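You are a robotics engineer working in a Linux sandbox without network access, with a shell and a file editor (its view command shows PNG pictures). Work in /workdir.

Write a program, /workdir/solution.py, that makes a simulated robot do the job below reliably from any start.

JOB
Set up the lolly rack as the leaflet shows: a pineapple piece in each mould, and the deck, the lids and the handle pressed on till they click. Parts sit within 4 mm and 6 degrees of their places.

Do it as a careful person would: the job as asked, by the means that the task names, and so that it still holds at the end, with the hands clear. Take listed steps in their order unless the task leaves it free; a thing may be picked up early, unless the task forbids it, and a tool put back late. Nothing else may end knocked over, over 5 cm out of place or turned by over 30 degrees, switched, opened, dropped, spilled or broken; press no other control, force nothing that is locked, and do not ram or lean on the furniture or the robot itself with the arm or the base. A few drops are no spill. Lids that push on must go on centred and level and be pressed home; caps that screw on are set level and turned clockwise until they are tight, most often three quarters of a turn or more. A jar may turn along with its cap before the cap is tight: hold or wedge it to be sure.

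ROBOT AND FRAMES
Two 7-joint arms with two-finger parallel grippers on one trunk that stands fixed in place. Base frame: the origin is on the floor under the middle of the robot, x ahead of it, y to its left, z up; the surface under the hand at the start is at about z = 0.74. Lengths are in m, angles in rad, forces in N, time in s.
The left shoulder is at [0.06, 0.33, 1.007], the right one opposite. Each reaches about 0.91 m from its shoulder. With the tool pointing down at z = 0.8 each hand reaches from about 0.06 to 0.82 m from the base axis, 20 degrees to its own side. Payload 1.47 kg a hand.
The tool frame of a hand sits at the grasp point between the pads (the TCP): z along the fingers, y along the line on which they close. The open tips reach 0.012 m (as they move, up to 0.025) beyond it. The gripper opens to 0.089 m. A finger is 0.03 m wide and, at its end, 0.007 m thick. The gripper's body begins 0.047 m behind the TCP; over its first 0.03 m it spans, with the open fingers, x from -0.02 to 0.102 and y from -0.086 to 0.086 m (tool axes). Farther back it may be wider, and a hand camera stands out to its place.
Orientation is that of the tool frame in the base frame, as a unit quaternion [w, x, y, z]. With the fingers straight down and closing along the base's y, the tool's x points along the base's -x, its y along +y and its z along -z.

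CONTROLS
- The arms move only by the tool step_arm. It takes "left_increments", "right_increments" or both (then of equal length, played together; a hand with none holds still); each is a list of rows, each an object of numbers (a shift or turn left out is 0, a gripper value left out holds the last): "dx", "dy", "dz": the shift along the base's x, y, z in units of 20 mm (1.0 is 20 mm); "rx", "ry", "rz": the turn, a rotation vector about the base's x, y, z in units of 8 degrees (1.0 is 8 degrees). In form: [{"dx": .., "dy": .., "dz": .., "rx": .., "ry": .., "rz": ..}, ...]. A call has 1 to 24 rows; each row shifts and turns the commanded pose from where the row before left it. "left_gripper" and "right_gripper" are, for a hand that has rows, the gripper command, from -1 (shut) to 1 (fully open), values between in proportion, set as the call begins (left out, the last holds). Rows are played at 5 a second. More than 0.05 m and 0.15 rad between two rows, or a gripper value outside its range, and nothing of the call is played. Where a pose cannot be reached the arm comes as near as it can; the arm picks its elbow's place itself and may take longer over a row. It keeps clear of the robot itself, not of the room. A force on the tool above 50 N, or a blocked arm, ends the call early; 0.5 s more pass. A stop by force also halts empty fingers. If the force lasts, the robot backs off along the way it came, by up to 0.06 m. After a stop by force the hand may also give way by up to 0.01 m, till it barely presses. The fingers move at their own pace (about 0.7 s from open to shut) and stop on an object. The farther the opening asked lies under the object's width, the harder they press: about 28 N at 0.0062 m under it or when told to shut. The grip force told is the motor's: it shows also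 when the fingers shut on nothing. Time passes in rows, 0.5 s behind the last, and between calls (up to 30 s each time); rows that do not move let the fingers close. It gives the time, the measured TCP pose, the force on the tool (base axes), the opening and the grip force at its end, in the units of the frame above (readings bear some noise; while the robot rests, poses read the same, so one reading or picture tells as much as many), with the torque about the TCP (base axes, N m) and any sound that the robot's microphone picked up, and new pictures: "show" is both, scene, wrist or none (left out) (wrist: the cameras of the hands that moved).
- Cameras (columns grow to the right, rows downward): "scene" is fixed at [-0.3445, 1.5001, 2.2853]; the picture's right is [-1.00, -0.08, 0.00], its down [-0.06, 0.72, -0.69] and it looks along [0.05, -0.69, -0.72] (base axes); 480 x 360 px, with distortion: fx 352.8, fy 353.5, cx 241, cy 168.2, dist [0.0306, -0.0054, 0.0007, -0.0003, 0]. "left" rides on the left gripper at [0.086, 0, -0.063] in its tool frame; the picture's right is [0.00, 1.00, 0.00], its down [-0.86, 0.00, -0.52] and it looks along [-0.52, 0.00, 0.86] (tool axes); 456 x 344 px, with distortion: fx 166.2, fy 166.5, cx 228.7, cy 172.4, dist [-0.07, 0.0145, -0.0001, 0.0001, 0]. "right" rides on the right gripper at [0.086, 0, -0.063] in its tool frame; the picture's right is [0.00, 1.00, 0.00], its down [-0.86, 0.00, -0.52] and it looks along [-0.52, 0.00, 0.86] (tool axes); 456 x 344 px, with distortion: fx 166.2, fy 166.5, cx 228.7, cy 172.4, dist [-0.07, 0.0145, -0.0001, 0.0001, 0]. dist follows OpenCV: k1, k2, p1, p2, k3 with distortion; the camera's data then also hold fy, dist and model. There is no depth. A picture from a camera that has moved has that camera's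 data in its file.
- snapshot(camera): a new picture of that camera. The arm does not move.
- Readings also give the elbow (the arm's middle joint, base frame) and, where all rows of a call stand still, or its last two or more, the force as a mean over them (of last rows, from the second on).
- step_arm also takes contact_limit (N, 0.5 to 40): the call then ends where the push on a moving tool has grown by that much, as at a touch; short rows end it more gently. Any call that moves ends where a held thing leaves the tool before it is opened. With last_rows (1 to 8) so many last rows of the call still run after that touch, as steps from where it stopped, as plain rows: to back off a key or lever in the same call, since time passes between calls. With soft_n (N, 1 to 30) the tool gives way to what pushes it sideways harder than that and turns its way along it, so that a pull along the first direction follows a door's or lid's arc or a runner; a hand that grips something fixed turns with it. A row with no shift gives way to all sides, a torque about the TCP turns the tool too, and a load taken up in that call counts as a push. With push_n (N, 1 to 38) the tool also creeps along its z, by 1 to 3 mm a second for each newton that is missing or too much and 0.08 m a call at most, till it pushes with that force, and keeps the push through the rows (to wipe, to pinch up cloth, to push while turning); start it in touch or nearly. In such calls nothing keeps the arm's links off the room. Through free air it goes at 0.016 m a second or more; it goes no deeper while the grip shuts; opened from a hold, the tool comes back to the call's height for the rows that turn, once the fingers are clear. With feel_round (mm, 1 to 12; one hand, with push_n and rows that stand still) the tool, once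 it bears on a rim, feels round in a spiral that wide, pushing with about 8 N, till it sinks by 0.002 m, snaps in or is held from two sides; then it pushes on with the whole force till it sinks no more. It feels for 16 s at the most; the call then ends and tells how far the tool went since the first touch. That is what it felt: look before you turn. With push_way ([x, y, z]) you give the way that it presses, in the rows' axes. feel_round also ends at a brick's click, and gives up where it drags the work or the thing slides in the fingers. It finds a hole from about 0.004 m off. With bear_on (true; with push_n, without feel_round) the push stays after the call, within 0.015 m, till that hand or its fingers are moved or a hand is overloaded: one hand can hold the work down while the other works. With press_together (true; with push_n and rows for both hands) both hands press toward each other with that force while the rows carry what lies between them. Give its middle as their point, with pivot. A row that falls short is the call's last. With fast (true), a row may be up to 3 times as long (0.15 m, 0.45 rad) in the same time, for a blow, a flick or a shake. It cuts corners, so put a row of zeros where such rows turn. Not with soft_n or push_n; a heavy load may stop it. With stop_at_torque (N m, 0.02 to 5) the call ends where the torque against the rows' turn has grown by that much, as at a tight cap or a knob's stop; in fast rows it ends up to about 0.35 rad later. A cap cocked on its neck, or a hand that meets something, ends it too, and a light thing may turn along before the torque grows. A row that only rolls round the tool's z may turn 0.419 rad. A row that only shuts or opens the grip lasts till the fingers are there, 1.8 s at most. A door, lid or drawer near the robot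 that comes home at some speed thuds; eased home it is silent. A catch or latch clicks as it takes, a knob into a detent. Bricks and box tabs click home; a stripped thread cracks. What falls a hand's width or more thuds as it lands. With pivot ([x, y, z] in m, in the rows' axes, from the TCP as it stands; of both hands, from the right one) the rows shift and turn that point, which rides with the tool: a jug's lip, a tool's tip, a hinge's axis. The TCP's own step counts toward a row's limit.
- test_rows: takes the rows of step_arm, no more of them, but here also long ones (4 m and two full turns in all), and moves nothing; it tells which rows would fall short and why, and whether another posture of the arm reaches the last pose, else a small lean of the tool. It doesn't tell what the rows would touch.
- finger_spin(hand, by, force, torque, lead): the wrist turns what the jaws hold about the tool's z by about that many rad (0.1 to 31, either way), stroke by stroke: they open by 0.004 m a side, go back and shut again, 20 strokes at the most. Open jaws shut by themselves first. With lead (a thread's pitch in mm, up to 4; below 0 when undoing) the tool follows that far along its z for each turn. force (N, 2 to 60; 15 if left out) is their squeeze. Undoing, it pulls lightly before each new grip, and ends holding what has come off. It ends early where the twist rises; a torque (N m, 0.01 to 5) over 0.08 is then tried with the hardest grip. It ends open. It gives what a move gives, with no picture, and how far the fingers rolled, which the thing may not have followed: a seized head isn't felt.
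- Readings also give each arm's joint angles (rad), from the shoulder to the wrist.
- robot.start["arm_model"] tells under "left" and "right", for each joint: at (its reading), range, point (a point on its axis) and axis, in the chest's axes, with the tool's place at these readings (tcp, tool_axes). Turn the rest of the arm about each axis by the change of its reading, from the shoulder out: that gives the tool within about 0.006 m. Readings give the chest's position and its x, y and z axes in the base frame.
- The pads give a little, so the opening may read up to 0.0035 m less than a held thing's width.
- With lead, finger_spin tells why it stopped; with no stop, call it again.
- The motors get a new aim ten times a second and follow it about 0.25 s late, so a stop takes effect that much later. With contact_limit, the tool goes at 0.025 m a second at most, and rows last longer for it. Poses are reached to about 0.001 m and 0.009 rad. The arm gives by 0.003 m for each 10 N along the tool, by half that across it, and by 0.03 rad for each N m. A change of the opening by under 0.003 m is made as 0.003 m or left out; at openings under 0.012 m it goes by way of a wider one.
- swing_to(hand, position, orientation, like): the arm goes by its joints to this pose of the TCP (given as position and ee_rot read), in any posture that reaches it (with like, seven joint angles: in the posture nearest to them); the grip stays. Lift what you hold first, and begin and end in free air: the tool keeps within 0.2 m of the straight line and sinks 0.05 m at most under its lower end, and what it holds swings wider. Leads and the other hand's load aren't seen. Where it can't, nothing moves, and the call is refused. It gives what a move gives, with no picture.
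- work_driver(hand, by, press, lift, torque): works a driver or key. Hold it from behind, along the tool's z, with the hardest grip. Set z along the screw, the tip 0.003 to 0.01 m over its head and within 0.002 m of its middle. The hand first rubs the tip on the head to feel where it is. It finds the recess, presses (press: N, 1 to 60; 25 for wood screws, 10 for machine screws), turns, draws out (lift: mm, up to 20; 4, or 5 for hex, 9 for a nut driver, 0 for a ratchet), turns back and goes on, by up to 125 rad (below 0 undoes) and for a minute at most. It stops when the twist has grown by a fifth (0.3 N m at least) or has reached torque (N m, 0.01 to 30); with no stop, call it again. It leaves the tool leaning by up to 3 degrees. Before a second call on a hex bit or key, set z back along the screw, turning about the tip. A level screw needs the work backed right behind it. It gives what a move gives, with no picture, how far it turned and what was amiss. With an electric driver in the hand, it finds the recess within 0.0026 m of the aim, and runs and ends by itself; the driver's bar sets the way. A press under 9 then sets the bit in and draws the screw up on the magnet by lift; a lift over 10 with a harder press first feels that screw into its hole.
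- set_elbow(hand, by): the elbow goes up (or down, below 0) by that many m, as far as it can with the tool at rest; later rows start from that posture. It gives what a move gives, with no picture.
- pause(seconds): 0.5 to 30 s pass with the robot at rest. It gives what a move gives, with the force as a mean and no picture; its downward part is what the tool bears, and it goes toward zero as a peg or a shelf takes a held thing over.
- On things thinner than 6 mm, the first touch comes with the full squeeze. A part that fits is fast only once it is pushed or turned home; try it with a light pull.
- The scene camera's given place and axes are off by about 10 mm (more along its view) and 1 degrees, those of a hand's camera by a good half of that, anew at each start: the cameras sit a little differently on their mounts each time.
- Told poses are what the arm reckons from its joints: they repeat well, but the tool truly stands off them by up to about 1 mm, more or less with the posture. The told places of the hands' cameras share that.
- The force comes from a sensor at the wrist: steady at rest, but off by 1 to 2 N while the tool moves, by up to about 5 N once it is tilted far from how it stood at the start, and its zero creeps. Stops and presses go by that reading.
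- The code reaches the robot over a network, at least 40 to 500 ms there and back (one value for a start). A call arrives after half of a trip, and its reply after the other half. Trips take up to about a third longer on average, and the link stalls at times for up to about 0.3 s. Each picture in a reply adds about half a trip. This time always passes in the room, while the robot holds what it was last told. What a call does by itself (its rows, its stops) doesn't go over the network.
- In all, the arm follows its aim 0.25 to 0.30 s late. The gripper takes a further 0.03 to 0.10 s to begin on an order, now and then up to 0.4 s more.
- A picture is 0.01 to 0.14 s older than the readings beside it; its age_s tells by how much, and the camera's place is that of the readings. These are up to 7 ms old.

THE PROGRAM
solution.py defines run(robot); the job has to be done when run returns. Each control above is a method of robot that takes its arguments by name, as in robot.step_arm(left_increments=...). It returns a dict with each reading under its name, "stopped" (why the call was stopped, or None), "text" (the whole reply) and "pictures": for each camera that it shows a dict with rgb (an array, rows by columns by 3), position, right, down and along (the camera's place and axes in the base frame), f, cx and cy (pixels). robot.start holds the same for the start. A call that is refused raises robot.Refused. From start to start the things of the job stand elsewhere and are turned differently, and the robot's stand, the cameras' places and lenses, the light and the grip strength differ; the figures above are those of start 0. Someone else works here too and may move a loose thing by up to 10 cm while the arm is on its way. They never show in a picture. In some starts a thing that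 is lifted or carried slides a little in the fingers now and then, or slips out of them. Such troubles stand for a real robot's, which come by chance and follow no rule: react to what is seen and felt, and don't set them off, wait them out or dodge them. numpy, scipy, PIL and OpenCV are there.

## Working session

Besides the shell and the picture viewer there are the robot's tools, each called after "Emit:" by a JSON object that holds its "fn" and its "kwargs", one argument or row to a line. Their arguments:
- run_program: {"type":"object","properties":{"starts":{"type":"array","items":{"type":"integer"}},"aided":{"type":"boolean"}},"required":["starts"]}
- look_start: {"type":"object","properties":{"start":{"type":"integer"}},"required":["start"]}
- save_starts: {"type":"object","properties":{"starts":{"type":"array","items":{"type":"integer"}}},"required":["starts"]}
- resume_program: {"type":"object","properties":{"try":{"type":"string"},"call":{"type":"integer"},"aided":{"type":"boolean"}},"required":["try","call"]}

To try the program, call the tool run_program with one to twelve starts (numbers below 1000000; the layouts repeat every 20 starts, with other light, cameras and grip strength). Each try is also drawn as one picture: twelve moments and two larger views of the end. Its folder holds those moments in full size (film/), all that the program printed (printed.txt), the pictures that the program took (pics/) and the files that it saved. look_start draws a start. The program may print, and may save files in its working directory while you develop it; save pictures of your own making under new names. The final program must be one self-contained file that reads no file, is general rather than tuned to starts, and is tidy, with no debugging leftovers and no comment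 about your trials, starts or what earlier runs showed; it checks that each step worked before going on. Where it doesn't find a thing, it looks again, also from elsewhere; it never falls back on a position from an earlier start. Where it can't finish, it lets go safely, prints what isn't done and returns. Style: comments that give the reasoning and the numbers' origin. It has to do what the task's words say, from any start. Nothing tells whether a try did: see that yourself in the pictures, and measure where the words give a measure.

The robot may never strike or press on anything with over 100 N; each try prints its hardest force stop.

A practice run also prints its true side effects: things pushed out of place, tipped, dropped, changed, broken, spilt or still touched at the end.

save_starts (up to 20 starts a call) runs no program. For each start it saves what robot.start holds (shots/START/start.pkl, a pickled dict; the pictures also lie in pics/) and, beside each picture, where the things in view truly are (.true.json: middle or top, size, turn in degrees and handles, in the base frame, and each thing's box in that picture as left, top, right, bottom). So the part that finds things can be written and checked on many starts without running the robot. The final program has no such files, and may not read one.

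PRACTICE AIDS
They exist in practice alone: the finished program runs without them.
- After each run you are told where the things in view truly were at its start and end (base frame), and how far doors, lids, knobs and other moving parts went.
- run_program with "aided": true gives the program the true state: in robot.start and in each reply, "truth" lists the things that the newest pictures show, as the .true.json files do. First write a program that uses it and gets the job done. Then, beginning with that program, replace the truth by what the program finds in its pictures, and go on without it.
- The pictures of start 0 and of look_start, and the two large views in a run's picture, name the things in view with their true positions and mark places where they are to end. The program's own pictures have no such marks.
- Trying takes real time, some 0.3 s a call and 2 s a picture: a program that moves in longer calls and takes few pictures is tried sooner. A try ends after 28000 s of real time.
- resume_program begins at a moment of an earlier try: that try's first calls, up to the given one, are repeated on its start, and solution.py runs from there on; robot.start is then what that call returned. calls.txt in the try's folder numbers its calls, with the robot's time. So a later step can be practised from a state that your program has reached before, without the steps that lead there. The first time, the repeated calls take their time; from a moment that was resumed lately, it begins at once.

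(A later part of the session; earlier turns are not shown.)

```bash
cd /workdir && cat src/d_arm.py src/e_scene.py
```

```text
# ------------------------------------------------------------------------------------------------
# Moving
# ------------------------------------------------------------------------------------------------

class Trouble(Exception):
    """A step did not go as planned; the caller looks again and starts it anew."""


class Slipped(Trouble):
    def __init__(self, hand):
        super().__init__(f'the {hand.load.name} slipped from the {hand.name} hand')
        hand.load.last_seen, hand.grasp = hand.load_pose[:3, 3], None


class Arm:
    """The joints of one arm, to judge which poses it reaches with ease."""

    def __init__(self, model, chest):
        self.at, self.range = np.array(model['at']), np.array(model['range'])
        self.points, self.axes = apply(chest, model['point']), unit(np.array(model['axis']) @ chest[:3, :3].T)
        self.tool = chest @ frame(model['tcp'], np.array(model['tool_axes']).T)
        self.shoulder = self.points[1]
        # Elbow up and wrist straight: the posture that the arm keeps to when it has the choice.
        self.easy = self.at * (1, 0, 0, 1, 0, 1, 0)
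        self.easy_place = self.forward(self.easy[None])[0][0, :3, 3]

    def forward(self, angles):
        """The tool's poses, and each joint's axis and a point on it."""
        T, axes, points = np.tile(np.eye(4), (len(angles), 1, 1)), [], []
        for axis, point, by in zip(self.axes, self.points, (angles - self.at).T):
            axes.append(T[:, :3, :3] @ axis)
            points.append(T[:, :3, :3] @ point + T[:, :3, 3])
            joint = np.tile(np.eye(4), (len(angles), 1, 1))
            joint[:, :3, :3] = turn(by[:, None] * axis)
            joint[:, :3, 3] = point - joint[:, :3, :3] @ point
            T = T @ joint
        return T @ self.tool, np.stack(axes, 1), np.stack(points, 1)

    def solve(self, poses):
        """Joint angles for the poses, and the strain of each: 0 is easy, 1 or more is out of reach."""
        poses = np.asarray(poses)
        out, ahead = poses[:, :3, 3] - 0.2 * poses[:, :3, 2] - self.shoulder, self.easy_place - self.shoulder
        easy = np.tile(self.easy, (len(poses), 1))
        easy[:, 0] += self.axes[0, 2] * (np.arctan2(out[:, 1], out[:, 0]) - np.arctan2(ahead[1], ahead[0]))
        q = easy.copy()
        for k in range(16):
            # Six joints bring the tool's place and z axis there; the seventh then gives the twist.
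            T, axes, points = self.forward(q)
            miss = np.c_[poses[:, :3, 3] - T[:, :3, 3], 0.3 * (poses[:, :3, 2] - T[:, :3, 2])]
            slope = np.concatenate([np.cross(axes, T[:, None, :3, 3] - points),
                                    0.3 * np.cross(axes, T[:, None, :3, 2])], -1)[:, :6]
            ease = 0.002 * (k < 10) * np.array([0, 0, 1, 0, 0.3, 0])
            pull = (slope @ miss[..., None])[..., 0] + ease * (easy - q)[:, :6]
            step = np.linalg.solve(slope @ slope.swapaxes(1, 2) + np.diag(ease + 0.0006), pull[..., None])[..., 0]
            q[:, :6] = np.clip(q[:, :6] + np.clip(step, -0.4, 0.4), *self.range[:6].T * 0.95)
        q[:, 6] = np.arctan2((np.cross(T[:, :3, 0], poses[:, :3, 0]) * axes[:, 6]).sum(1),
                             (T[:, :3, 0] * poses[:, :3, 0]).sum(1))
        stretch = np.linalg.norm(points[:, 5] - self.shoulder, axis=1)      # 0.649 with a straight arm
        strain = np.max([ramp(stretch, 0.56, 0.636), ramp(-stretch, -0.26, -0.15), ramp(np.abs(q[:, 6]), 2.2, 2.9),
                         ramp(np.abs(q[:, 4]), 1.4, 2.4), ramp(np.linalg.norm(miss, axis=1), 0.002, 0.004)], 0)
        return q, strain


def between(A, B, step=0.035, extra_twist=0.0):
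    """Poses from A to B in rows of at most `step` and 0.13 rad. The tool's z swings the short way;
    a whole extra turn about it lets the wrist go round the other way."""
    swing = unit(np.cross(A[:3, 2], B[:3, 2])) * np.arccos(np.clip(A[:3, 2] @ B[:3, 2], -1, 1))
    twist = turn_of((turn(swing) @ A[:3, :3]).T @ B[:3, :3])[2] + extra_twist
    shift = B[:3, 3] - A[:3, 3]
    n = int(max(np.linalg.norm(shift) / step, np.hypot(np.linalg.norm(swing), twist) / 0.13)) + 1
    return [frame(A[:3, 3] + s * shift, turn(s * swing) @ A[:3, :3] @ turn(s * twist * Z))
            for s in np.arange(1, n + 1) / n]


def through(corners, step=0.025):
    """Poses along straight lines; a still row at each corner keeps the arm from cutting it."""
    return [T for A, B in zip(corners, corners[1:]) if not np.allclose(A, B) for T in between(A, B, step) + [B]]


def rows_through(poses):
    """step_arm's rows, in its units of 20 mm and 8 degrees, from the first pose through the rest."""
    steps = [np.r_[(B[:3, 3] - A[:3, 3]) / 0.02, turn_of(B[:3, :3] @ A[:3, :3].T) / (8 * DEG)]
             for A, B in zip(poses, poses[1:])]
    return [dict(zip(('dx', 'dy', 'dz', 'rx', 'ry', 'rz'), map(float, step))) for step in steps]


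def backed(poses, by):
    return poses @ frame(-Z * by)


def lifted(poses, by):
    return frame(Z * by) @ poses


HOVER = 0.05        # a hand comes and goes straight along its fingers for this far
DOWN = np.diag([-1.0, 1.0, -1.0])
CAMERA = np.array([0.086, 0, -0.063])
# Stiffness of the joints in N m per rad, from how far the tool gives under a known push.
STIFFNESS = np.array([700, 700, 650, 650, 70, 70, 70])


class Hand:
    def __init__(self, robot, name):
        self.robot, self.name, self.other = robot, name, None
        start = robot.start
        self.arm = Arm(start['arm_model'][name], frame(start['chest position'], np.array(start['chest axes']).T))
        self.side = np.sign(self.arm.shoulder[1])
        self.mount_fix = np.eye(4)
        self.grasp, self.sounds, self.patch = None, '', None
        self.read(start)
        self.aim = self.pose

    def read(self, reply):
        w, x, y, z = reply[self.name + '_ee_rot']
        self.pose = frame(reply[self.name + '_position'], Rotation.from_quat([x, y, z, w]).as_matrix())
        self.gap, self.squeeze = reply[self.name + '_finger_gap'], reply[self.name + '_grip_force']
        self.wrench = np.r_[reply[self.name + '_force'], reply[self.name + '_ft_torque']]
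        self.joints = np.array(reply[self.name + '_joint angles'])

    @property
    def load(self):
        return self.grasp and self.grasp.grips.part

    @property
    def load_pose(self):
        return self.pose @ inv(self.grasp.held)

    def boxes(self):
        return gripper_boxes(self.gap) + (placed(inv(self.grasp.held), self.load.boxes) if self.load else [])

    def call(self, control, **arguments):
        try:
            reply = control(**arguments)
        except self.robot.Refused as reason:
            raise Trouble(f'the {self.name} hand may not move so: {reason}')
        self.sounds += reply.get('heard') or ''
        for hand in (self, self.other):
            hand.read(reply)
        return reply['stopped']

    def send(self, poses, **options):
        """One call of step_arm through the poses; gives the reason if it stopped early."""
        stopped = self.call(self.robot.step_arm, **{self.name + '_increments': rows_through([self.aim] + poses)}, **options)
        # Rows add to the commanded pose, which a stop puts where the tool is.
        self.aim = self.pose if stopped else poses[-1]
        for hand in (self, self.other):
            if hand.load and (hand.gap < max(hand.grasp.grips.width - 0.012, 0.001) or hand.squeeze < 0.6):
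                raise Slipped(hand)
        return stopped

    def play(self, poses, **options):
        while poses:
            stopped = self.send(poses[:24], **options)
            way, angle = apart(self.aim, self.pose)
            if way > 0.0025 or angle > 1.5 * DEG:
                self.aim = self.pose
            if stopped or way > 0.03:
                return stopped or 'out of reach'
            poses = poses[24:] and between(self.aim, poses[24]) + poses[25:]
        return None

    def follow(self, poses, exact=False, **options):
        """Go through the poses, with two still rows to settle, and make sure of the arrival. The
        joints stick by about 0.5 mm and 0.4 degrees; for an exact arrival that is commanded on top."""
        stopped = self.play(poses + poses[-1:] * 2, **options)
        for _ in range(2):
            if stopped or (np.array(apart(self.pose, poses[-1])) < np.array([1.5 * MM, 0.7 * DEG]) / (1 + 2 * exact)).all():
                break
            self.aim = self.pose
            stopped = self.play(between(self.aim, poses[-1], 0.005) + poses[-1:] * 2, **options)
        way, angle = apart(self.pose, poses[-1])
        if stopped or way > 0.004 or angle > 2.5 * DEG:
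            raise Trouble(f'the {self.name} hand did not get there: {stopped or "out of reach"}')

    def straight(self, target, step=0.012, **options):
        self.follow(between(self.aim, target, step), **options)

    def open_to(self, gap):
        """The command runs in proportion from -1 (shut) to 1 (open)."""
        self.play([self.aim], **{self.name + '_gripper': float(np.clip(2 * gap / OPEN - 1, -1, 1))})

    def pinch(self, grips):
        """Shut the fingers and make sure that they hold something of the right width. Fruit dents
        from about 7 N; asking for 1.7 mm less than its width gives about 4 N, and each mm more 4.5 N.
        The fingers make no move under 3 mm, so a step of 1 mm goes by way of a wider opening."""
        part = grips.part
        asked = grips.width + (0.002 if grips.kind == WEAK else -0.0017) if part is PIECE else 0
        self.open_to(asked)
        while self.squeeze < 1.5 and asked > max(grips.width - 0.008, 0.009):
            asked -= 0.001
            self.open_to(asked + 0.005)
            self.open_to(asked)
        if self.squeeze < 1.5 or self.gap < 0.001 or abs(self.gap - grips.width) > 0.004 and part is not PIECE:
            raise Trouble(f'the {self.name} hand did not get hold of the {part.name}')

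    def let_go(self, grips):
        """Open and draw back along the fingers."""
        self.grasp = None
        self.open_to(grips.opening)
        self.play(between(self.aim, backed(self.aim, HOVER), 0.01) + [backed(self.aim, HOVER)] * 2)

    def press(self, point, idle):
        """Push the held part straight down through a point, harder by steps, till it clicks. The
        joints are springs, so a command straight down would also push sideways and drag the rack:
        the command leads the tool by just as much as the springs give under the wanted force."""
        rest, self.sounds = self.pose, ''
        for force in (5, 12, 22, 30, 36, 41, 45):
            T, axes, points = (value[0] for value in self.arm.forward(self.joints[None]))
            jacobian = np.c_[np.cross(axes, T[:3, 3] - points), axes]
            wanted = force * np.r_[Z, np.cross(point - self.pose[:3, 3], Z)]
            # Side forces are taken back by 60 % a step only, as the joints' stiffness is not known better.
            missing = (wanted - self.wrench + idle) * (0.6, 0.6, 1, 0.6, 0.6, 0.6)
            lead = -jacobian.T @ (jacobian @ missing / STIFFNESS)
            lead += np.r_[rest[:2, 3] - self.pose[:2, 3], 0, turn_of(rest[:3, :3] @ self.pose[:3, :3].T)]
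            target = frame(self.aim[:3, 3] + lead[:3], turn(lead[3:]) @ self.aim[:3, :3])
            clicked = 'snap' in self.sounds
            if self.send(between(self.aim, target, 0.003) + [target] * 2) or clicked:
                break
        self.send(between(self.aim, self.pose, 0.005) + [self.pose] * 2)
        return 'snap' in self.sounds

    def reaches(self, poses):
        """Ask the robot whether it could go through these poses from where it is."""
        picks = np.unique(np.linspace(0, len(poses) - 1, 24).round().astype(int))
        try:
            reply = self.robot.test_rows(**{self.name + '_increments': rows_through([self.aim] + [poses[k] for k in picks])})
        except self.robot.Refused:
            return False
        return 'short' not in reply['text']

    def routes(self, target, obstacles):
        """Free ways to the target, the shorter first: straight, or up and perhaps back, across and down."""
        ends, boxes = np.array([self.aim, target]), self.boxes()
        # What an end lies within is judged apart, so that it does not excuse meeting anything else.
        within = [clearance(ends, boxes, [obstacle]).min() < 0 for obstacle in obstacles]
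        groups = [[obstacle for obstacle, kind in zip(obstacles, within) if kind == wanted] for wanted in (True, False)]
        at_ends = [clearance(ends, boxes, group) - 0.002 for group in groups]

        def free(poses):
            """20 mm of room are kept, but for the last bit at an end that has less."""
            away = np.linalg.norm(np.array(poses)[:, None, :3, 3] - ends[:, :3, 3], axis=-1)
            return all((clearance(poses, boxes, group) >= np.minimum((room + 0.1 * away).min(1), 0.02)).all()
                       for group, room in zip(groups, at_ends))

        def climb(T, height, back):
            towards = unit((self.arm.shoulder - T[:3, 3]) * (1, 1, 0))
            for corner in (T, lifted(T, 0.05), backed(T, 0.06), backed(T, 0.12)):
                corners = [T, corner, shifted(corner, Z * max(height - corner[2, 3], 0) + back * towards)]
                if free([T] + through(corners, 0.01)):
                    return corners
            return None

        low, high = np.sort(ends[:, 2, 3])
        for height, back in [(0, 0), (max(low + 0.05, 0.93), 0), (0.98, 0.05), (high + 0.06, 0), (1.04, 0.1), (1.12, 0.17)]:
            up, down = climb(self.aim, height, back), climb(target, height, back)
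            for extra in (0, 2 * np.pi, -2 * np.pi) if up and down else ():
                if free(between(up[-1], down[-1], 0.015, extra)):
                    yield through(up, 0.035) + between(up[-1], down[-1], 0.035, extra) + down[-1:] + through(down[::-1])

    def route(self, target, obstacles, then=()):
        """A way to the target that is free and in reach, also for the poses that are to follow."""
        for poses in self.routes(target, list(obstacles) + [TABLE_BOX] + placed(self.other.pose, self.other.boxes())):
            twist = np.unwrap(np.r_[self.joints[6], self.arm.solve(poses)[0][:, 6]])
            if np.abs(twist[1:]).max() < 3.3 and abs(twist[-1]) < np.pi and self.reaches(poses + list(then)):
                return poses
        return None

    def unwind(self):
        """In rows the shoulder's first and third joints drift against each other till one is at its
        end. A swing on the spot, in free air, brings the easy posture back."""
        easy = self.arm.solve([self.pose])[0][0]
        if np.abs(easy - self.joints).max() > 0.9:
            x, y, z, w = Rotation.from_matrix(self.pose[:3, :3]).as_quat().tolist()
            self.call(self.robot.swing_to, hand=self.name, position=self.pose[:3, 3].tolist(), orientation=[w, x, y, z], like=easy.tolist())
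            self.aim = self.pose

    def view(self):
        picture = self.robot.snapshot(camera=self.name)['pictures'][self.name]
        robot = placed(self.pose, gripper_boxes(self.gap)) + placed(self.other.pose, gripper_boxes(self.other.gap))
        return View(picture, self, robot)


# ------------------------------------------------------------------------------------------------
# Keeping track of the things on the table
# ------------------------------------------------------------------------------------------------

class Thing:
    """A part on the table. One that belongs to the rack also has its seat in the base's frame."""

    def __init__(self, part, pose, seat=None):
        self.part, self.pose, self.seat = part, pose, seat

    @property
    def boxes(self):
        return placed(self.pose, self.part.boxes)


# Loose parts stand up to 105 mm tall, so above this slab the hand is safe before they are known.
CLUTTER = box((100, 1200), (-800, 1000), (-740, 110), frame(Z * TABLE))
# The leaflet stands behind the work; till it is found, the hands keep out of all that room.
BACKDROP = box((680, 1200), (-800, 1000), (0, 290), frame(Z * TABLE))


def viewing_axes():
    leans = [np.zeros(3)] + [axis * angle * DEG for axis in (X, -X, Y, -Y) for angle in (18, 36, 54)]
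    return np.array([turn(Z * yaw * DEG) @ DOWN @ turn(lean) for yaw in range(0, 360, 15) for lean in leans])


VIEWING_AXES = viewing_axes()
# Lines of sight in the tool's axes that pass clear of the fingers and of the picture's rim.
SIGHT_LINES = unit(np.array([(-0.325, 0, 1), (0, 0, 1), (-0.1, 0.35, 1), (-0.1, -0.35, 1)]))


class Scene:
    def __init__(self, robot):
        self.things, self.fixtures = [], []
        self.hands = self.left, self.right = Hand(robot, 'left'), Hand(robot, 'right')
        self.left.other, self.right.other = self.right, self.left

    def add(self, part, pose, seat=None):
        self.things.append(Thing(part, pose, seat))
        return self.things[-1]

    def all(self, part):
        return [thing for thing in self.things if thing.part is part]

    def loose(self, part):
        return [thing for thing in self.all(part) if thing.seat is None]

    def obstacles(self, *but):
        return [b for thing in self.things if thing not in but for b in thing.boxes] + self.fixtures

    def keep_off(self):
        """Obstacles for moves that have no need to come near the table."""
        return self.obstacles() + [CLUTTER] + ([] if self.all(LEAFLET) else [BACKDROP])

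    def screens(self, *but):
        """What blocks or blurs a camera's sight, but for some things or hands' loads."""
        held = [Thing(hand.load, hand.load_pose) for hand in self.hands if hand.load and hand not in but]
        return [b for thing in self.things + held if thing not in but for b in thing.boxes]

    def screened(self, views, *but):
        return [view.hide(self.screens(*but)) for view in views]

    def park(self, hand):
        """Take a hand out of the way; with a load it stays over the table, in case that slips."""
        place = hand.patch + 0.29 * Z if hand.load else (0.33, 0.5 * hand.side, 1.08)
        rest = frame(place, turn(Z * hand.side * 90 * DEG) @ DOWN)
        if apart(hand.pose, rest)[0] > 0.02:
            hand.follow(self.way(hand, rest, self.keep_off()))
            hand.unwind()

    @staticmethod
    def way(hand, target, obstacles, then=()):
        poses = hand.route(target, obstacles, then)
        if poses is None:
            raise Trouble(f'the {hand.name} hand finds no free way')
        return poses

    def travel(self, hand, target, obstacles, then=()):
        """Go to a pose; where no way leads there from here, start afresh from the parking place."""
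        poses = hand.route(target, obstacles, then)
        if poses is None:
            self.park(hand)
        hand.follow(poses or self.way(hand, target, obstacles, then))

    def free_hand(self, point):
        """The empty hand that is nearer to a point, with the other one out of its way."""
        hand = min(self.hands, key=lambda hand: np.linalg.norm(hand.arm.shoulder - point) + bool(hand.load))
        self.park(hand.other)
        if hand.gap < OPEN - 0.005:
            hand.open_to(OPEN)
        return hand

    def look(self, hand, point, earlier=(), near=0.2, but=(), steep=62, within=25, turned=0.0):
        """A view of a point from about `near` away and `steep` degrees above, from another side than
        the earlier views. With `turned`, the hand should also be turned otherwise than it was then."""
        axes, lines, ranges = (a.ravel() for a in np.indices((len(VIEWING_AXES), len(SIGHT_LINES), 3)))
        axes, ranges = VIEWING_AXES[axes], near * np.array([1, 1.25, 1.6])[ranges]
        sight = (axes @ SIGHT_LINES[lines, :, None])[..., 0]
        eyes = point - sight * ranges[:, None]
        poses = np.tile(np.eye(4), (len(axes), 1, 1))
        poses[:, :3, :3], poses[:, :3, 3] = axes, eyes - axes @ CAMERA

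        def turned_from(T):
            return np.arccos(np.clip(((axes * T[:3, :3]).sum((1, 2)) - 1) / 2, -1, 1))
        cost = 0.35 * turned_from(hand.pose) + 2 * (ranges / near - 1) + 0.15 * (lines > 0)
        cost += ((np.arcsin(np.minimum(-sight[:, 2], 1)) / DEG - steep) / within) ** 2 + 0.4 * (1 + axes[:, 2, 2])
        for view in earlier:
            angle = np.arccos(np.clip(sight @ unit(point - view.pose[:3, 3]), -1, 1))
            cost += 2.5 * ramp(-angle, -45 * DEG, 0) + turned * ramp(-turned_from(view.tool), -90 * DEG, 0)
        if hand.other.load:     # the other arm is at work, so the wrist keeps to its own side
            cost += 4 * ramp((point[1] - backed(poses, 0.2)[:, 1, 3]) * hand.side, -0.25, 0.05)
        cost[poses[:, 2, 3] < TABLE + 0.14] = np.inf
        order = np.argsort(cost)[:1500]
        poses, eyes, cost = poses[order], eyes[order], cost[order]
        strain, other = hand.arm.solve(poses)[1], placed(hand.other.pose, gripper_boxes(hand.other.gap))
        cost += strain + 99 * (strain > 0.9) + 99 * (clearance(poses, hand.boxes(), self.keep_off() + other) < 0.025)
        sight = point + np.linspace(0.15, 1, 18)[:, None, None] * (eyes - point)
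        cost += 3 * (distance(sight, self.screens(hand, *but) + other) < 0.003).any(0)
        for k in np.argsort(cost)[:12]:
            way = hand.route(poses[k], self.keep_off()) if cost[k] < 99 else None
            if way:
                hand.follow(way)
                return hand.view().hide(self.screens(*but))
        raise Trouble(f'the {hand.name} camera cannot be brought to look at {point.round(2)}')

    def inspect(self, hand, point, count, **options):
        views = []
        while len(views) < count:
            views.append(self.look(hand, point, views, **options))
        return views
```

```bash
cd /workdir && cat src/g_find.py; cat src/y_dev.py; cat x6.py
```

```text
# ------------------------------------------------------------------------------------------------
# Finding the things
# ------------------------------------------------------------------------------------------------

SLIGHT = spread(3, 3, 3, 4, 4, 4)
SLID = spread(3, 3, 0.3, 0.2, 0.2, 2)
RING = [0.19 * np.array([np.cos(a), np.sin(a), 0]) for a in np.radians([180, 90, 270, 135, 225, 0, 45, 315])]
# Least share of a part's outline that has to show for it to count as found. Real parts give 0.7 and
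# more, shadows and drawings under 0.35; rims are thin lines, which also turn up by chance, and
# the pieces are cut unevenly.
DECK.support, MOULD.support, PIECE.support, LID.support, HANDLE.support = 0.55, 0.75, 0.25, 0.55, 0.55


def needed(found, part):
    if not found:
        raise Trouble(f'the {part.name} is not to be seen')
    return found[0]


class Finder(Scene):
    def survey(self, attempt):
        """Find what stays in place, and calibrate both cameras: their told mounts are off by up to
        15 mm, but many views of a known shape agree only when the mount is right."""
        self.things, views = [], {hand: [hand.view().hide()] for hand in self.hands}
        for hand, ys in ((self.left, (0.2, 0.5)), (self.right, (0.05, -0.25))):
            hand.mount_fix = np.eye(4)
            self.park(hand.other)
            for y in ys:
                views[hand].append(self.look(hand, np.array([0.55 + 0.05 * attempt, y, TABLE]), views[hand], near=0.38))
        views = views[self.left] + views[self.right]
        leaflet = self.add(LEAFLET, needed(search(views, LEAFLET, TABLE, cell=0.006, yaws=np.arange(-130, -49, 4), least=0.15), LEAFLET))
        views = self.screened(views)
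        deck, self.base, self.holder = (
            self.add(part, needed(search(views, part, z, cell=0.005, yaws=np.arange(-180, end, 6), least=0.25), part))
            for part, z, end in ((DECK, TABLE + 0.004, 0), (BASE, TABLE, 0), (HOLDER, TABLE, 180)))
        self.base.seat = np.eye(4)
        views += self.calibrate(self.left, {deck: 4, self.base: 2}, RESTING)
        views += self.calibrate(self.right, {self.base: 5}, spread(1, 1, 1, 0.2, 0.2, 0.3))

        close = self.inspect(self.right, self.holder.pose[:3, 3] + 0.02 * Z, 5, near=0.27, but=[self.holder])
        rough = needed(search(close, HOLDER, TABLE, around(self.holder.pose, 0.08), yaws=np.arange(-180, 180, 3), least=0.2), HOLDER)
        seen = fit(close, HOLDER, rough, RESTING, (10, 6, 4, 3, 2))
        self.holder.pose = needed(seen.good(0.35) and [seen.pose], HOLDER)
        views = self.screened(views + close, leaflet)
        leaflet.pose = needed(search(views, LEAFLET, TABLE, around(leaflet.pose, 0.06),
                                     yaws=yaw_of(leaflet.pose) / DEG + np.arange(-14, 15, 2), least=0.1), LEAFLET)
        self.spot_in_holder(close)
        # The moulds come on a tray behind the deck's, the fruit on a plate in front of the base.
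        self.usual = {DECK: deck.pose[:3, 3], MOULD: deck.pose[:3, 3] + 0.19 * X, PIECE: self.base.pose[:3, 3] - 0.17 * X,
                      LID: self.holder.pose[:3, 3] - 0.04 * X, HANDLE: apply(self.holder.pose, 0.125 * Y)}
        for part, point in self.usual.items():
            part.last_seen = point
        self.usual[BASE] = self.base.pose[:3, 3]
        # The moulds stand in a block 18 mm high on the rear half of the deck's tray.
        self.fixtures = [box((-130, 130), (72, 190), (-4, 14), deck.pose)]
        self.mark_patches()

    def mark_patches(self):
        """Each hand's free patch of table, away from the edges, which lie 0.2 m in front of the deck's
        middle and 0.33 m or more right of the holder's."""
        deck, holder = self.usual[DECK] * (1, 1, 0), self.holder.pose[:3, 3] * (1, 1, 0)
        self.left.patch, self.right.patch = deck + TABLE * Z, holder - 0.22 * Y + TABLE * Z
        self.brinks = [box((-1000, -200), (-2000, 2000), (0, 2000), frame(deck)), box((-2000, 2000), (-1000, -330), (0, 2000), frame(holder))]

    def calibrate(self, hand, counts, unsure):
        self.park(hand.other)
        aside = list(counts) + [self.holder]
        views = [view for thing, count in counts.items()
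                 for view in self.inspect(hand, thing.pose[:3, 3] + 0.01 * Z, count, near=0.21, but=aside, turned=2)]
        for reaches in ((14, 10, 6, 4), (3, 2, 2)):
            fits = fit_together(self.screened(views, *aside), [(thing.part, thing.pose, unsure) for thing in counts], reaches, hand)
            for thing, seen in zip(counts, fits):
                thing.pose = seen.pose
        if not all(seen.good(0.5, 100) for seen in fits):
            raise Trouble(f'the {hand.name} camera could not be calibrated')
        return views

    def note(self, part, seen):
        """Take a fit for a loose part if it is good and not one that is known already."""
        new = all(apart(thing.pose, seen.pose)[0] > 0.012 for thing in self.all(part))
        return new and seen.good(part.support) and self.add(part, seen.pose)

    def spot_in_holder(self, views):
        """The handle in its blocks, and the lids that stand in the bars' slots."""
        for part, places in ((HANDLE, [(0, 125, 4)]), (LID, product((-82, 0, 82), (-45, 45), [60]))):
            self.screened(views)
            for place in places:
                self.note(part, fit(views, part, self.holder.pose @ frame(np.array(place) * MM), SLIGHT, (4, 3, 2)))

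    def spot_upright(self, part, views, point):
        z, cell, least = {DECK: (0.004, 0.004, 0.3), MOULD: (0.087, 0.002, 0.2), PIECE: (0.004, 0.0015, 0.4)}[part]
        fits = [fit(views, part, rough, spread(5, 5, 4 if part is MOULD else 1.5, 0.3, 0.3, 12), (4, 3, 2, 2))
                for rough in search(views, part, TABLE + z, around(frame(point), 0.2), cell, least=least, most=16, spacing=0.02)]
        for seen in sorted(fits, key=lambda seen: -seen.support):       # a fit that overlaps a better one is its echo
            if distance(apply(seen.pose, part.points), self.screens()).min() > 0:
                self.note(part, seen)

    def spot_tumbled(self, part, views, point, wanted):
        """Go up to each lump of the part's colour and find how the part lies there."""
        tried = [(pose, half + 0.015) for thing in self.all(LEAFLET) for pose, half in thing.boxes]
        for _ in range(wanted + 3):
            known = [b for thing in self.things if thing.part.colour == part.colour for b in thing.boxes]
            lumps = clumps(self.screened(views), part.colour, around(frame(point), 0.3), known + tried)
            if not lumps or len(self.loose(part)) >= wanted:
                return
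            close = self.inspect(self.free_hand(lumps[0]), lumps[0], 3, near=0.19)
            rough = locate(close + views, part, lumps[0], self.screens(*self.all(part)), known)
            if not self.note(part, fit(close, part, rough.pose, ANY, (3, 2, 2))):
                tried.append((frame(lumps[0]), np.full(3, 0.02)))

    def spot_toppled(self, views, point, wanted):
        """Go up to whatever looks like a fallen mould. From close by real ones match by 1.3 to 2."""
        for match, rough in locate_moulds(self.screened(views), point, 0.2, self.screens(), 10)[:wanted - len(self.loose(MOULD)) + 1]:
            middle = apply(rough, MOULD.middle / 2)
            if match > 0.95 and len(self.loose(MOULD)) < wanted and distance(middle[None], self.screens())[0] > 0:
                close = self.inspect(self.free_hand(middle), middle, 3, near=0.19)
                for match, pose in locate_moulds(close + self.screened(views), rough[:3, 3], 0.04, self.screens(), 3)[:1]:
                    if match > 1.28:
                        self.add(MOULD, pose)

    def seek(self, part, wanted):
        """Look for loose parts of a kind if one has been lost or none is known: where it was last
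        seen, where they come, and then all round these places till one turns up."""
        usual, lost, part.last_seen = self.usual[part], part.last_seen, None
        if lost is None and self.loose(part):
            return
        first, enough = lost is usual, min(len(self.loose(part)) + 1, wanted)
        centres = [usual] if lost is None else [lost] + [usual] * bool(np.linalg.norm((lost - usual)[:2]) > 0.08)
        points = centres[:1] + [centre + step for centre in centres for step in RING]
        points.insert(1 + len(RING) // 2, centres[-1])
        if lost is not None and not first and part in (MOULD, PIECE):       # it may have knocked its neighbours about
            self.things = [thing for thing in self.things
                           if thing not in self.loose(part) or np.linalg.norm((thing.pose[:3, 3] - lost)[:2]) > 0.12]
        for k, point in enumerate(points):
            if len(self.loose(part)) >= (wanted if first and k < 3 else enough):
                return
            point = np.r_[np.clip(point[:2], (self.usual[DECK][0] - 0.15, -0.6), (0.9, 0.8)), TABLE + (0.06 if part is MOULD else 0.02)]
            try:
                views = self.inspect(self.free_hand(point), point, 4, near={LID: 0.26, MOULD: 0.235}.get(part, 0.21))
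                if part in (LID, HANDLE):
                    self.spot_in_holder(views)
                else:
                    self.spot_upright(part, views, point)
                if part is not MOULD:
                    self.spot_tumbled(part, views, point, wanted)
                elif not first and len(self.loose(part)) < wanted:
                    self.spot_toppled(views, point, wanted)
            except Trouble as trouble:
                print(f'looking on elsewhere: {trouble}')

    def confirm(self, hand, thing):
        """The pose of a thing as the hand above it sees it. Of a fallen mould one view shows too little."""
        part = thing.part
        if part is MOULD and tilt_of(thing.pose) > 4 * DEG:
            return thing.pose
        seen = fit(self.screened([hand.view()]), part, thing.pose, SLIGHT if part is LID else spread(3, 3, 0.5, 0.3, 0.3, 4), (4, 3, 2))
        if not seen.good(0.75 * part.support, 6):
            raise Trouble(f'the {part.name} is not where it was')
        return seen.pose

    def anchor(self):
        """The part of the rack that shows best where the rack stands."""
        return next((deck for deck in self.all(DECK) if deck.seat is not None), self.base)

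    def move_rack(self, anchor_pose):
        rack = anchor_pose @ inv(self.anchor().seat)
        for thing in self.things:
            if thing.seat is not None:
                thing.pose = rack @ thing.seat

    def measure_rack(self, hand):
        """Find the rack with views from all round, in which the errors of single views cancel."""
        anchor, rack = self.anchor(), [thing for thing in self.things if thing.seat is not None]
        if not hand.other.load:
            self.park(hand.other)
        hand.open_to(OPEN)
        for near in (0.21, 0.3, 0.21):
            views = self.inspect(hand, anchor.pose[:3, 3] + 0.01 * Z, 4, near=near, steep=68, but=rack, turned=1)
            seen = fit(self.screened(views, anchor, self.base), anchor.part, anchor.pose, SLID, (5, 3, 2, 2))
            if seen.good(0.55, 80):
                return self.move_rack(seen.pose)
            for rough in search(self.screened(views, *rack), anchor.part, anchor.pose[2, 3], around(anchor.pose, 0.14), least=0.15):
                self.move_rack(twin_nearest(rough, anchor.pose))
        raise Trouble('the rack is not to be found')

    def check_rack(self, views, helper):
        """Make sure that the rack stands where it did, if the views show enough of it. One side's
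        view may be 3 mm off, and so may the other arm's reckoning: less than that is no news."""
        anchor, before = self.anchor(), self.anchor().pose
        seen = fit(self.screened(views, anchor, self.base), anchor.part, before, SLID, (4, 3, 2, 2))
        if seen.expected < 30 or seen.support > 0.35 and apart(seen.pose, before)[0] < 0.004:
            return seen
        self.measure_rack(helper)
        if (np.array(apart(anchor.pose, before)) > (0.003, 1.5 * DEG)).any():
            raise Trouble('the rack was not where it had been')
        self.move_rack(before)
        self.park(helper)
        return Fit(before, 0, 0)

    def check_load(self, hand, views):
        """Find the held part between the pads. It can slide along them and turn about the line on
        which they close, but hardly otherwise. The hand's own camera lies in that plane and cannot
        tell, so there has to be a view by the other hand."""
        closing = np.abs(hand.grasp.held[:3, 1])
        unsure = spread(*(4 - 2.5 * closing), *(1.5 + 5 * closing))
        self.screened(views, hand)
        guesses = [hand.pose @ frame(axes=turn(Y * swing * DEG)) @ inv(hand.grasp.held) for swing in (0, -15, 15)]
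        fits = [fit(views, hand.load, guesses[0], unsure, (4, 3, 2, 2))]
        fits += [fit(views, hand.load, guess, 2 * unsure, (12, 8, 5, 3, 2)) for guess in guesses]
        seen = max(fits, key=lambda seen: seen.support * seen.count)
        if not seen.good(0.45, 12):
            raise Trouble(f'the {hand.load.name} does not show in the {hand.name} hand')
        return seen.pose


# ---- development only ----
import pickle as _pk, time as _time, io as _io, base64 as _b64, zlib as _zl, traceback as _tb, builtins as _bi, os as _os
_LOG = {'views': [], 'calls': 0, 'clock': 0, 'checks': {}, 'fits': [], 'troubles': [], 'track': []}
_lines = []
LIMIT = 2300
def pp(T): return '(%.1f %.1f %.1f y%.1f t%.1f)' % (*(T[:3, 3] * 1000), yaw_of(T) / DEG, tilt_of(T) / DEG)
def p6(T): return str(np.r_[T[:3, 3] * 1000, turn_of(T[:3, :3]) / DEG].round(1).tolist())
def log(*a):
    _lines.append('[v%d c%d %ds] ' % (len(_LOG['views']) - 1, _LOG['calls'], _LOG['clock']) + ' '.join(str(x) for x in a))
def print(*a):
    log('PRINT', *a); _LOG['troubles'].append(' '.join(map(str, a)))
_init = View.__init__
def _keep(self, picture, hand, robot_boxes):
    _init(self, picture, hand, robot_boxes); self.picture = {k: picture[k] for k in picture}
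    self.number = len(_LOG['views']); self.gap = hand.gap; self.held = hand.grasp.held if hand.load else None
    _LOG['views'].append(dict(self.picture, hand=hand.name, tp=self.tool[:3, 3], tR=self.tool[:3, :3], gap=hand.gap, robot=robot_boxes, grasp=self.held, fix=hand.mount_fix))
View.__init__ = _keep
_fit_together = fit_together
def fit_together(views, items, reaches=(6, 4, 3, 2, 2), calibrate=None):
    out = _fit_together(views, items, reaches, calibrate)
    who = [f.name for f in _tb.extract_stack()[:-1] if f.name not in ('fit', '<genexpr>', '<listcomp>', 'wrapped')][-1]
    for (part, T, _), f in zip(items, out):
        if who != 'locate':
            _LOG['fits'].append((who, part.name, [v.number for v in views], T, f.pose, f.support, f.count))
            if f.support > .2 or not who.startswith('spot'): log('  fit#%d' % (len(_LOG['fits']) - 1), who, part.name, pp(f.pose), p6(inv(T) @ f.pose), '%.2f %d' % (f.support, f.count))
    if calibrate:
        log('  mount', p6(calibrate.mount_fix))
        for v in _LOG['views']:
            if v['hand'] == calibrate.name: v['fix'] = calibrate.mount_fix
    return out
class _Robot:
    def __init__(s, r): s.r = r; s.start = r.start; s.Refused = r.Refused
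    def __getattr__(s, n):
        def call(**k):
            _LOG['calls'] += 1
            if _LOG['clock'] > LIMIT: raise TimeoutError('dev limit')
            try: out = getattr(s.r, n)(**k)
            except s.r.Refused as e:
                log('REFUSED', n, e); raise
            _LOG['clock'] = out.get('clock', _LOG['clock'])
            who = [f.name for f in _tb.extract_stack()[:-1]]
            if n == 'test_rows' and 'short' in out['text']: log('  test:', out['text'][:200].replace('\n', ' '))
            if n == 'swing_to': log('  swing', k['hand'], np.round(k['like'], 1).tolist(), np.round(out[k['hand'] + '_joint angles'], 1).tolist(), out['stopped'] or '')
            if n == 'step_arm':
                h = 'left' if 'left_increments' in k else 'right'
                _LOG['track'].append((_LOG['calls'], h, out[h + '_position'], out[h + '_ee_rot'], out[h + '_elbow'], out[h + '_joint angles'], out[h + '_force'], out[h + '_finger_gap']))
                if 'short' in out['text']: log('  SHORT', out['text'][out['text'].index('short') - 30:][:170].replace('\n', ' '))
                if out['stopped'] and 'lower' not in who or out.get('heard') or 'press' in who or 'pinch' in who:
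                    log('  ', [w for w in who if w in ('press', 'pinch', 'take', 'put', 'hand_over', 'look', 'park', 'let_go', 'travel', 'line_up', 'lay_down')], h, (np.array(out[h + '_position']) * 1000).round(1).tolist(), 'F', out[h + '_force'], out[h + '_ft_torque'], 'gap', out[h + '_finger_gap'], out[h + '_grip_force'], (out['stopped'] or '')[:40], out.get('heard') or '')
            return out
        return call
_PARTS = [DECK, BASE, MOULD, PIECE, LID, HANDLE, HOLDER, LEAFLET]
_SHARED = _PARTS + [g for p in _PARTS for g in p.grips]
def _save(job):
    class P(_pk.Pickler):
        def persistent_id(s, o):
            if isinstance(o, Part): return ('part', o.name)
            if isinstance(o, Grips) and o in o.part.grips: return ('grips', o.part.name, o.part.grips.index(o))
            if isinstance(o, Grips): return ('adhoc', o.part.name, {k: v for k, v in vars(o).items() if k != 'part'})
            if isinstance(o, Hand): return ('hand', o.name)
            if isinstance(o, Thing): return ('thing', id(o), o.part.name, o.pose.tolist(), None if o.seat is None else o.seat.tolist())
    b = _io.BytesIO()
    P(b).dump(({k: v for k, v in vars(job).items() if k != 'failed'}, [dict(mount_fix=h.mount_fix, aim=h.aim, patch=h.patch, grasp=h.grasp and vars(h.grasp)) for h in job.hands], [p.last_seen for p in _PARTS]))
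    return _b64.b64encode(_zl.compress(b.getvalue())).decode()
def _load(job, text):
    names, things = {p.name: p for p in _PARTS}, {}
    class U(_pk.Unpickler):
        def persistent_load(s, k):
            if k[0] == 'part': return names[k[1]]
            if k[0] == 'grips': return names[k[1]].grips[k[2]]
            if k[0] == 'adhoc': return Grips(names[k[1]], **k[2])
            if k[0] == 'hand': return getattr(job, k[1])
            return things.setdefault(k[1], Thing(names[k[2]], np.array(k[3]), None if k[4] is None else np.array(k[4])))
    a, b, c = U(_io.BytesIO(_zl.decompress(_b64.b64decode(text)))).load()
    vars(job).update(a)
    for h, d in zip(job.hands, b):
        vars(h).update(d)
        if h.grasp: h.grasp = Grasp.__new__(Grasp); vars(h.grasp).update(d['grasp'])
    for p, l in zip(_PARTS, c): p.last_seen = l
    job.fixtures = job.fixtures or [box((-130, 130), (72, 190), (-4, 14), level(*job.usual[DECK], -np.pi / 2))]
    job.mark_patches(); job.usual.setdefault(BASE, job.usual[PIECE] + .17 * X)
def _trace(cls, name, say):
    inner = getattr(cls, name)
    def wrapped(self, *a, **k):
        log(name, say(self, *a)); return inner(self, *a, **k)
    setattr(cls, name, wrapped)
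def _check(job, part):
    _LOG['checks'][_LOG['calls']] = _save(job); return '%s open %d known %d  CHECKPOINT %d' % (part.name, len(job.open_seats[part]), len(job.loose(part)), _LOG['calls'])
_trace(Job, 'advance', _check)
_trace(Job, 'take', lambda s, g: '%s %s %s g%d w%d cost %.1f tilt %d out %s' % (g.hand.name, pp(g.thing.pose), g.grips.kind, (g.thing.part.grips + [g.grips]).index(g.grips), g.grips.width * 1000, g.cost, 180 - tilt_of(g.thing.pose @ g.pose) / DEG, (g.out * 1000).round()))
_trace(Job, 'put', lambda s, h, k: '%s %s tilt %d' % (h.name, pp(s.goals(h.load)[k]), 180 - tilt_of(h.grasp.held) / DEG))
_trace(Job, 'hand_over', lambda s, h: h.name)
_trace(Job, 'set_aside', lambda s, h: h.name + ' ' + h.load.name)
_trace(Hand, 'press', lambda s, p, i: '%s part at %s idle %s' % (pp(s.pose), pp(s.load_pose), i))
_trace(Hand, 'let_go', lambda s, g: pp(s.load_pose) if s.load else '')
_send = Hand.send
_LOG['press'] = []
def send(self, poses, **k):
    who = [f.name for f in _tb.extract_stack()[:-1]]
    before = (self.aim, self.pose, self.wrench, self.joints)
    out = _send(self, poses, **k)
    if 'press' in who: _LOG['press'].append((self.name, self.load.name, before, (poses[-1], self.pose, self.wrench, self.joints), self.sounds))
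    if 'lower' in who and 'follow' not in who and 'contact_limit' in k: log('   probe', pp(self.load_pose), 'lag', p6(inv(frame(before[0][:3, 3])) @ before[1] @ inv(frame(axes=before[0][:3, :3]))), 'stop' if out else '')
    return out
Hand.send = send
_run = run
RESUME = None
def run(robot):
    t0 = _time.time()
    if RESUME:
        _LOG['calls'] = RESUME[0]
        Job.work = lambda job: (_load(job, RESUME[1]), job.assemble())
    try: _run(_Robot(robot))
    except Exception: print(_tb.format_exc())
    log('real', round(_time.time() - t0), 'cpu', round(_time.process_time()))
    _pk.dump(_LOG['views'], open('shots.pkl', 'wb'))
    _pk.dump(dict(checks=_LOG['checks'], fits=_LOG['fits'], press=_LOG['press'], track=_LOG['track']), open('notes.pkl', 'wb'))
    open('log.txt', 'w').write('\n'.join(_lines) + '\n')
    _bi.print('%d s, %d notes; last: %s' % (_LOG['clock'], len(_LOG['troubles']), _LOG['troubles'][-1].replace('^', '').replace('~', '')[-200:]))
# ---- drop test: each kind of part is let fall once, somewhere on its way ----
LIMIT = 5200
_drop = {}
_send2 = Hand.send
KINDS = globals().get('KINDS', (DECK, MOULD, PIECE, LID, HANDLE))
def send(self, poses, **k):
    if not _drop:
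        rng = np.random.default_rng(int(abs(self.robot.start['left_position'][0]) * 1e5) + globals().get('SEED', 0))
        for p in KINDS: _drop[p] = [int(rng.integers(0, 6)) if p in (MOULD, PIECE, LID) else 0, rng.uniform(0.03, 0.5 if p is not PIECE else 0.3), None]
    d = _drop.get(self.load) if self.load else None
    who = [f.name for f in _tb.extract_stack()[:-1]]
    if d and d[0] >= 0 and not self.other.load and 'press' not in who and 'lower' not in who:
        if d[2] is not self.grasp:
            if d[2] is not None: d[0] = max(d[0] - 1, 0)
            d[2] = self.grasp
        if d[0] == 0:
            way = np.cumsum(np.linalg.norm(np.diff([T[:3, 3] for T in [self.aim] + poses], axis=0), axis=1))
            if way[-1] >= d[1]:
                n = int(np.argmax(way >= d[1])) + 1; d[0] = -1
                _send2(self, poses[:n], **k)
                log('DROP', self.load.name, pp(self.load_pose))
                g = self.grasp; self.grasp = None
                gap = self.gap
                self.open_to(gap + 0.012); self.play([self.aim] * 2); self.open_to(0 if g.grips.part is not PIECE else gap); self.grasp = g
                raise Slipped(self)
            d[1] -= way[-1]
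    return _send2(self, poses, **k)
Hand.send = send
_seat_one = Job.seat_one
def seat_one(self, part):
    t = _LOG['clock']
    try: _seat_one(self, part)
    except Trouble as e:
        print('FAILED', part.name, e)
        if part in (DECK, HANDLE): raise
        self.stand_down(); seat = self.open_seats[part].pop(); part.last_seen = None
        for later in (PIECE, LID) if part is MOULD else ():
            self.open_seats[later] = [s for s in self.open_seats[later] if not np.allclose(s[:2, 3], seat[:2, 3])]
Job.seat_one = seat_one
_seek = Job.seek
def seek(self, part, wanted):
    before = len(self.loose(part)); c = _LOG['calls']
    _seek(self, part, wanted)
    if _LOG['calls'] > c:
        log('SEEK', part.name, before, '->', len(self.loose(part)), 'of', wanted, 'calls', _LOG['calls'] - c)
        self.blank = getattr(self, 'blank', 0) + 1 if not self.loose(part) else 0
        if self.blank >= 2:
            self.blank = 0; raise KeyError
Job.seek = seek
_seat_two = Job.seat_one
def seat_one(self, part):
    try: _seat_two(self, part)
    except KeyError:
        print('FAILED', part.name, 'not found')
        if part in (DECK, HANDLE): raise Trouble('lost')
        seat = self.open_seats[part].pop(); part.last_seen = None
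        for later in (PIECE, LID) if part is MOULD else ():
            self.open_seats[later] = [s for s in self.open_seats[later] if not np.allclose(s[:2, 3], seat[:2, 3])]
Job.seat_one = seat_one
def view(self):
    reply = self.robot.snapshot(camera=self.name)
    robot = placed(self.pose, gripper_boxes(self.gap)) + placed(self.other.pose, gripper_boxes(self.other.gap))
    v = View(reply['pictures'][self.name], self, robot); _LOG['views'][-1]['truth'] = reply.get('truth')
    return v
Hand.view = view
```

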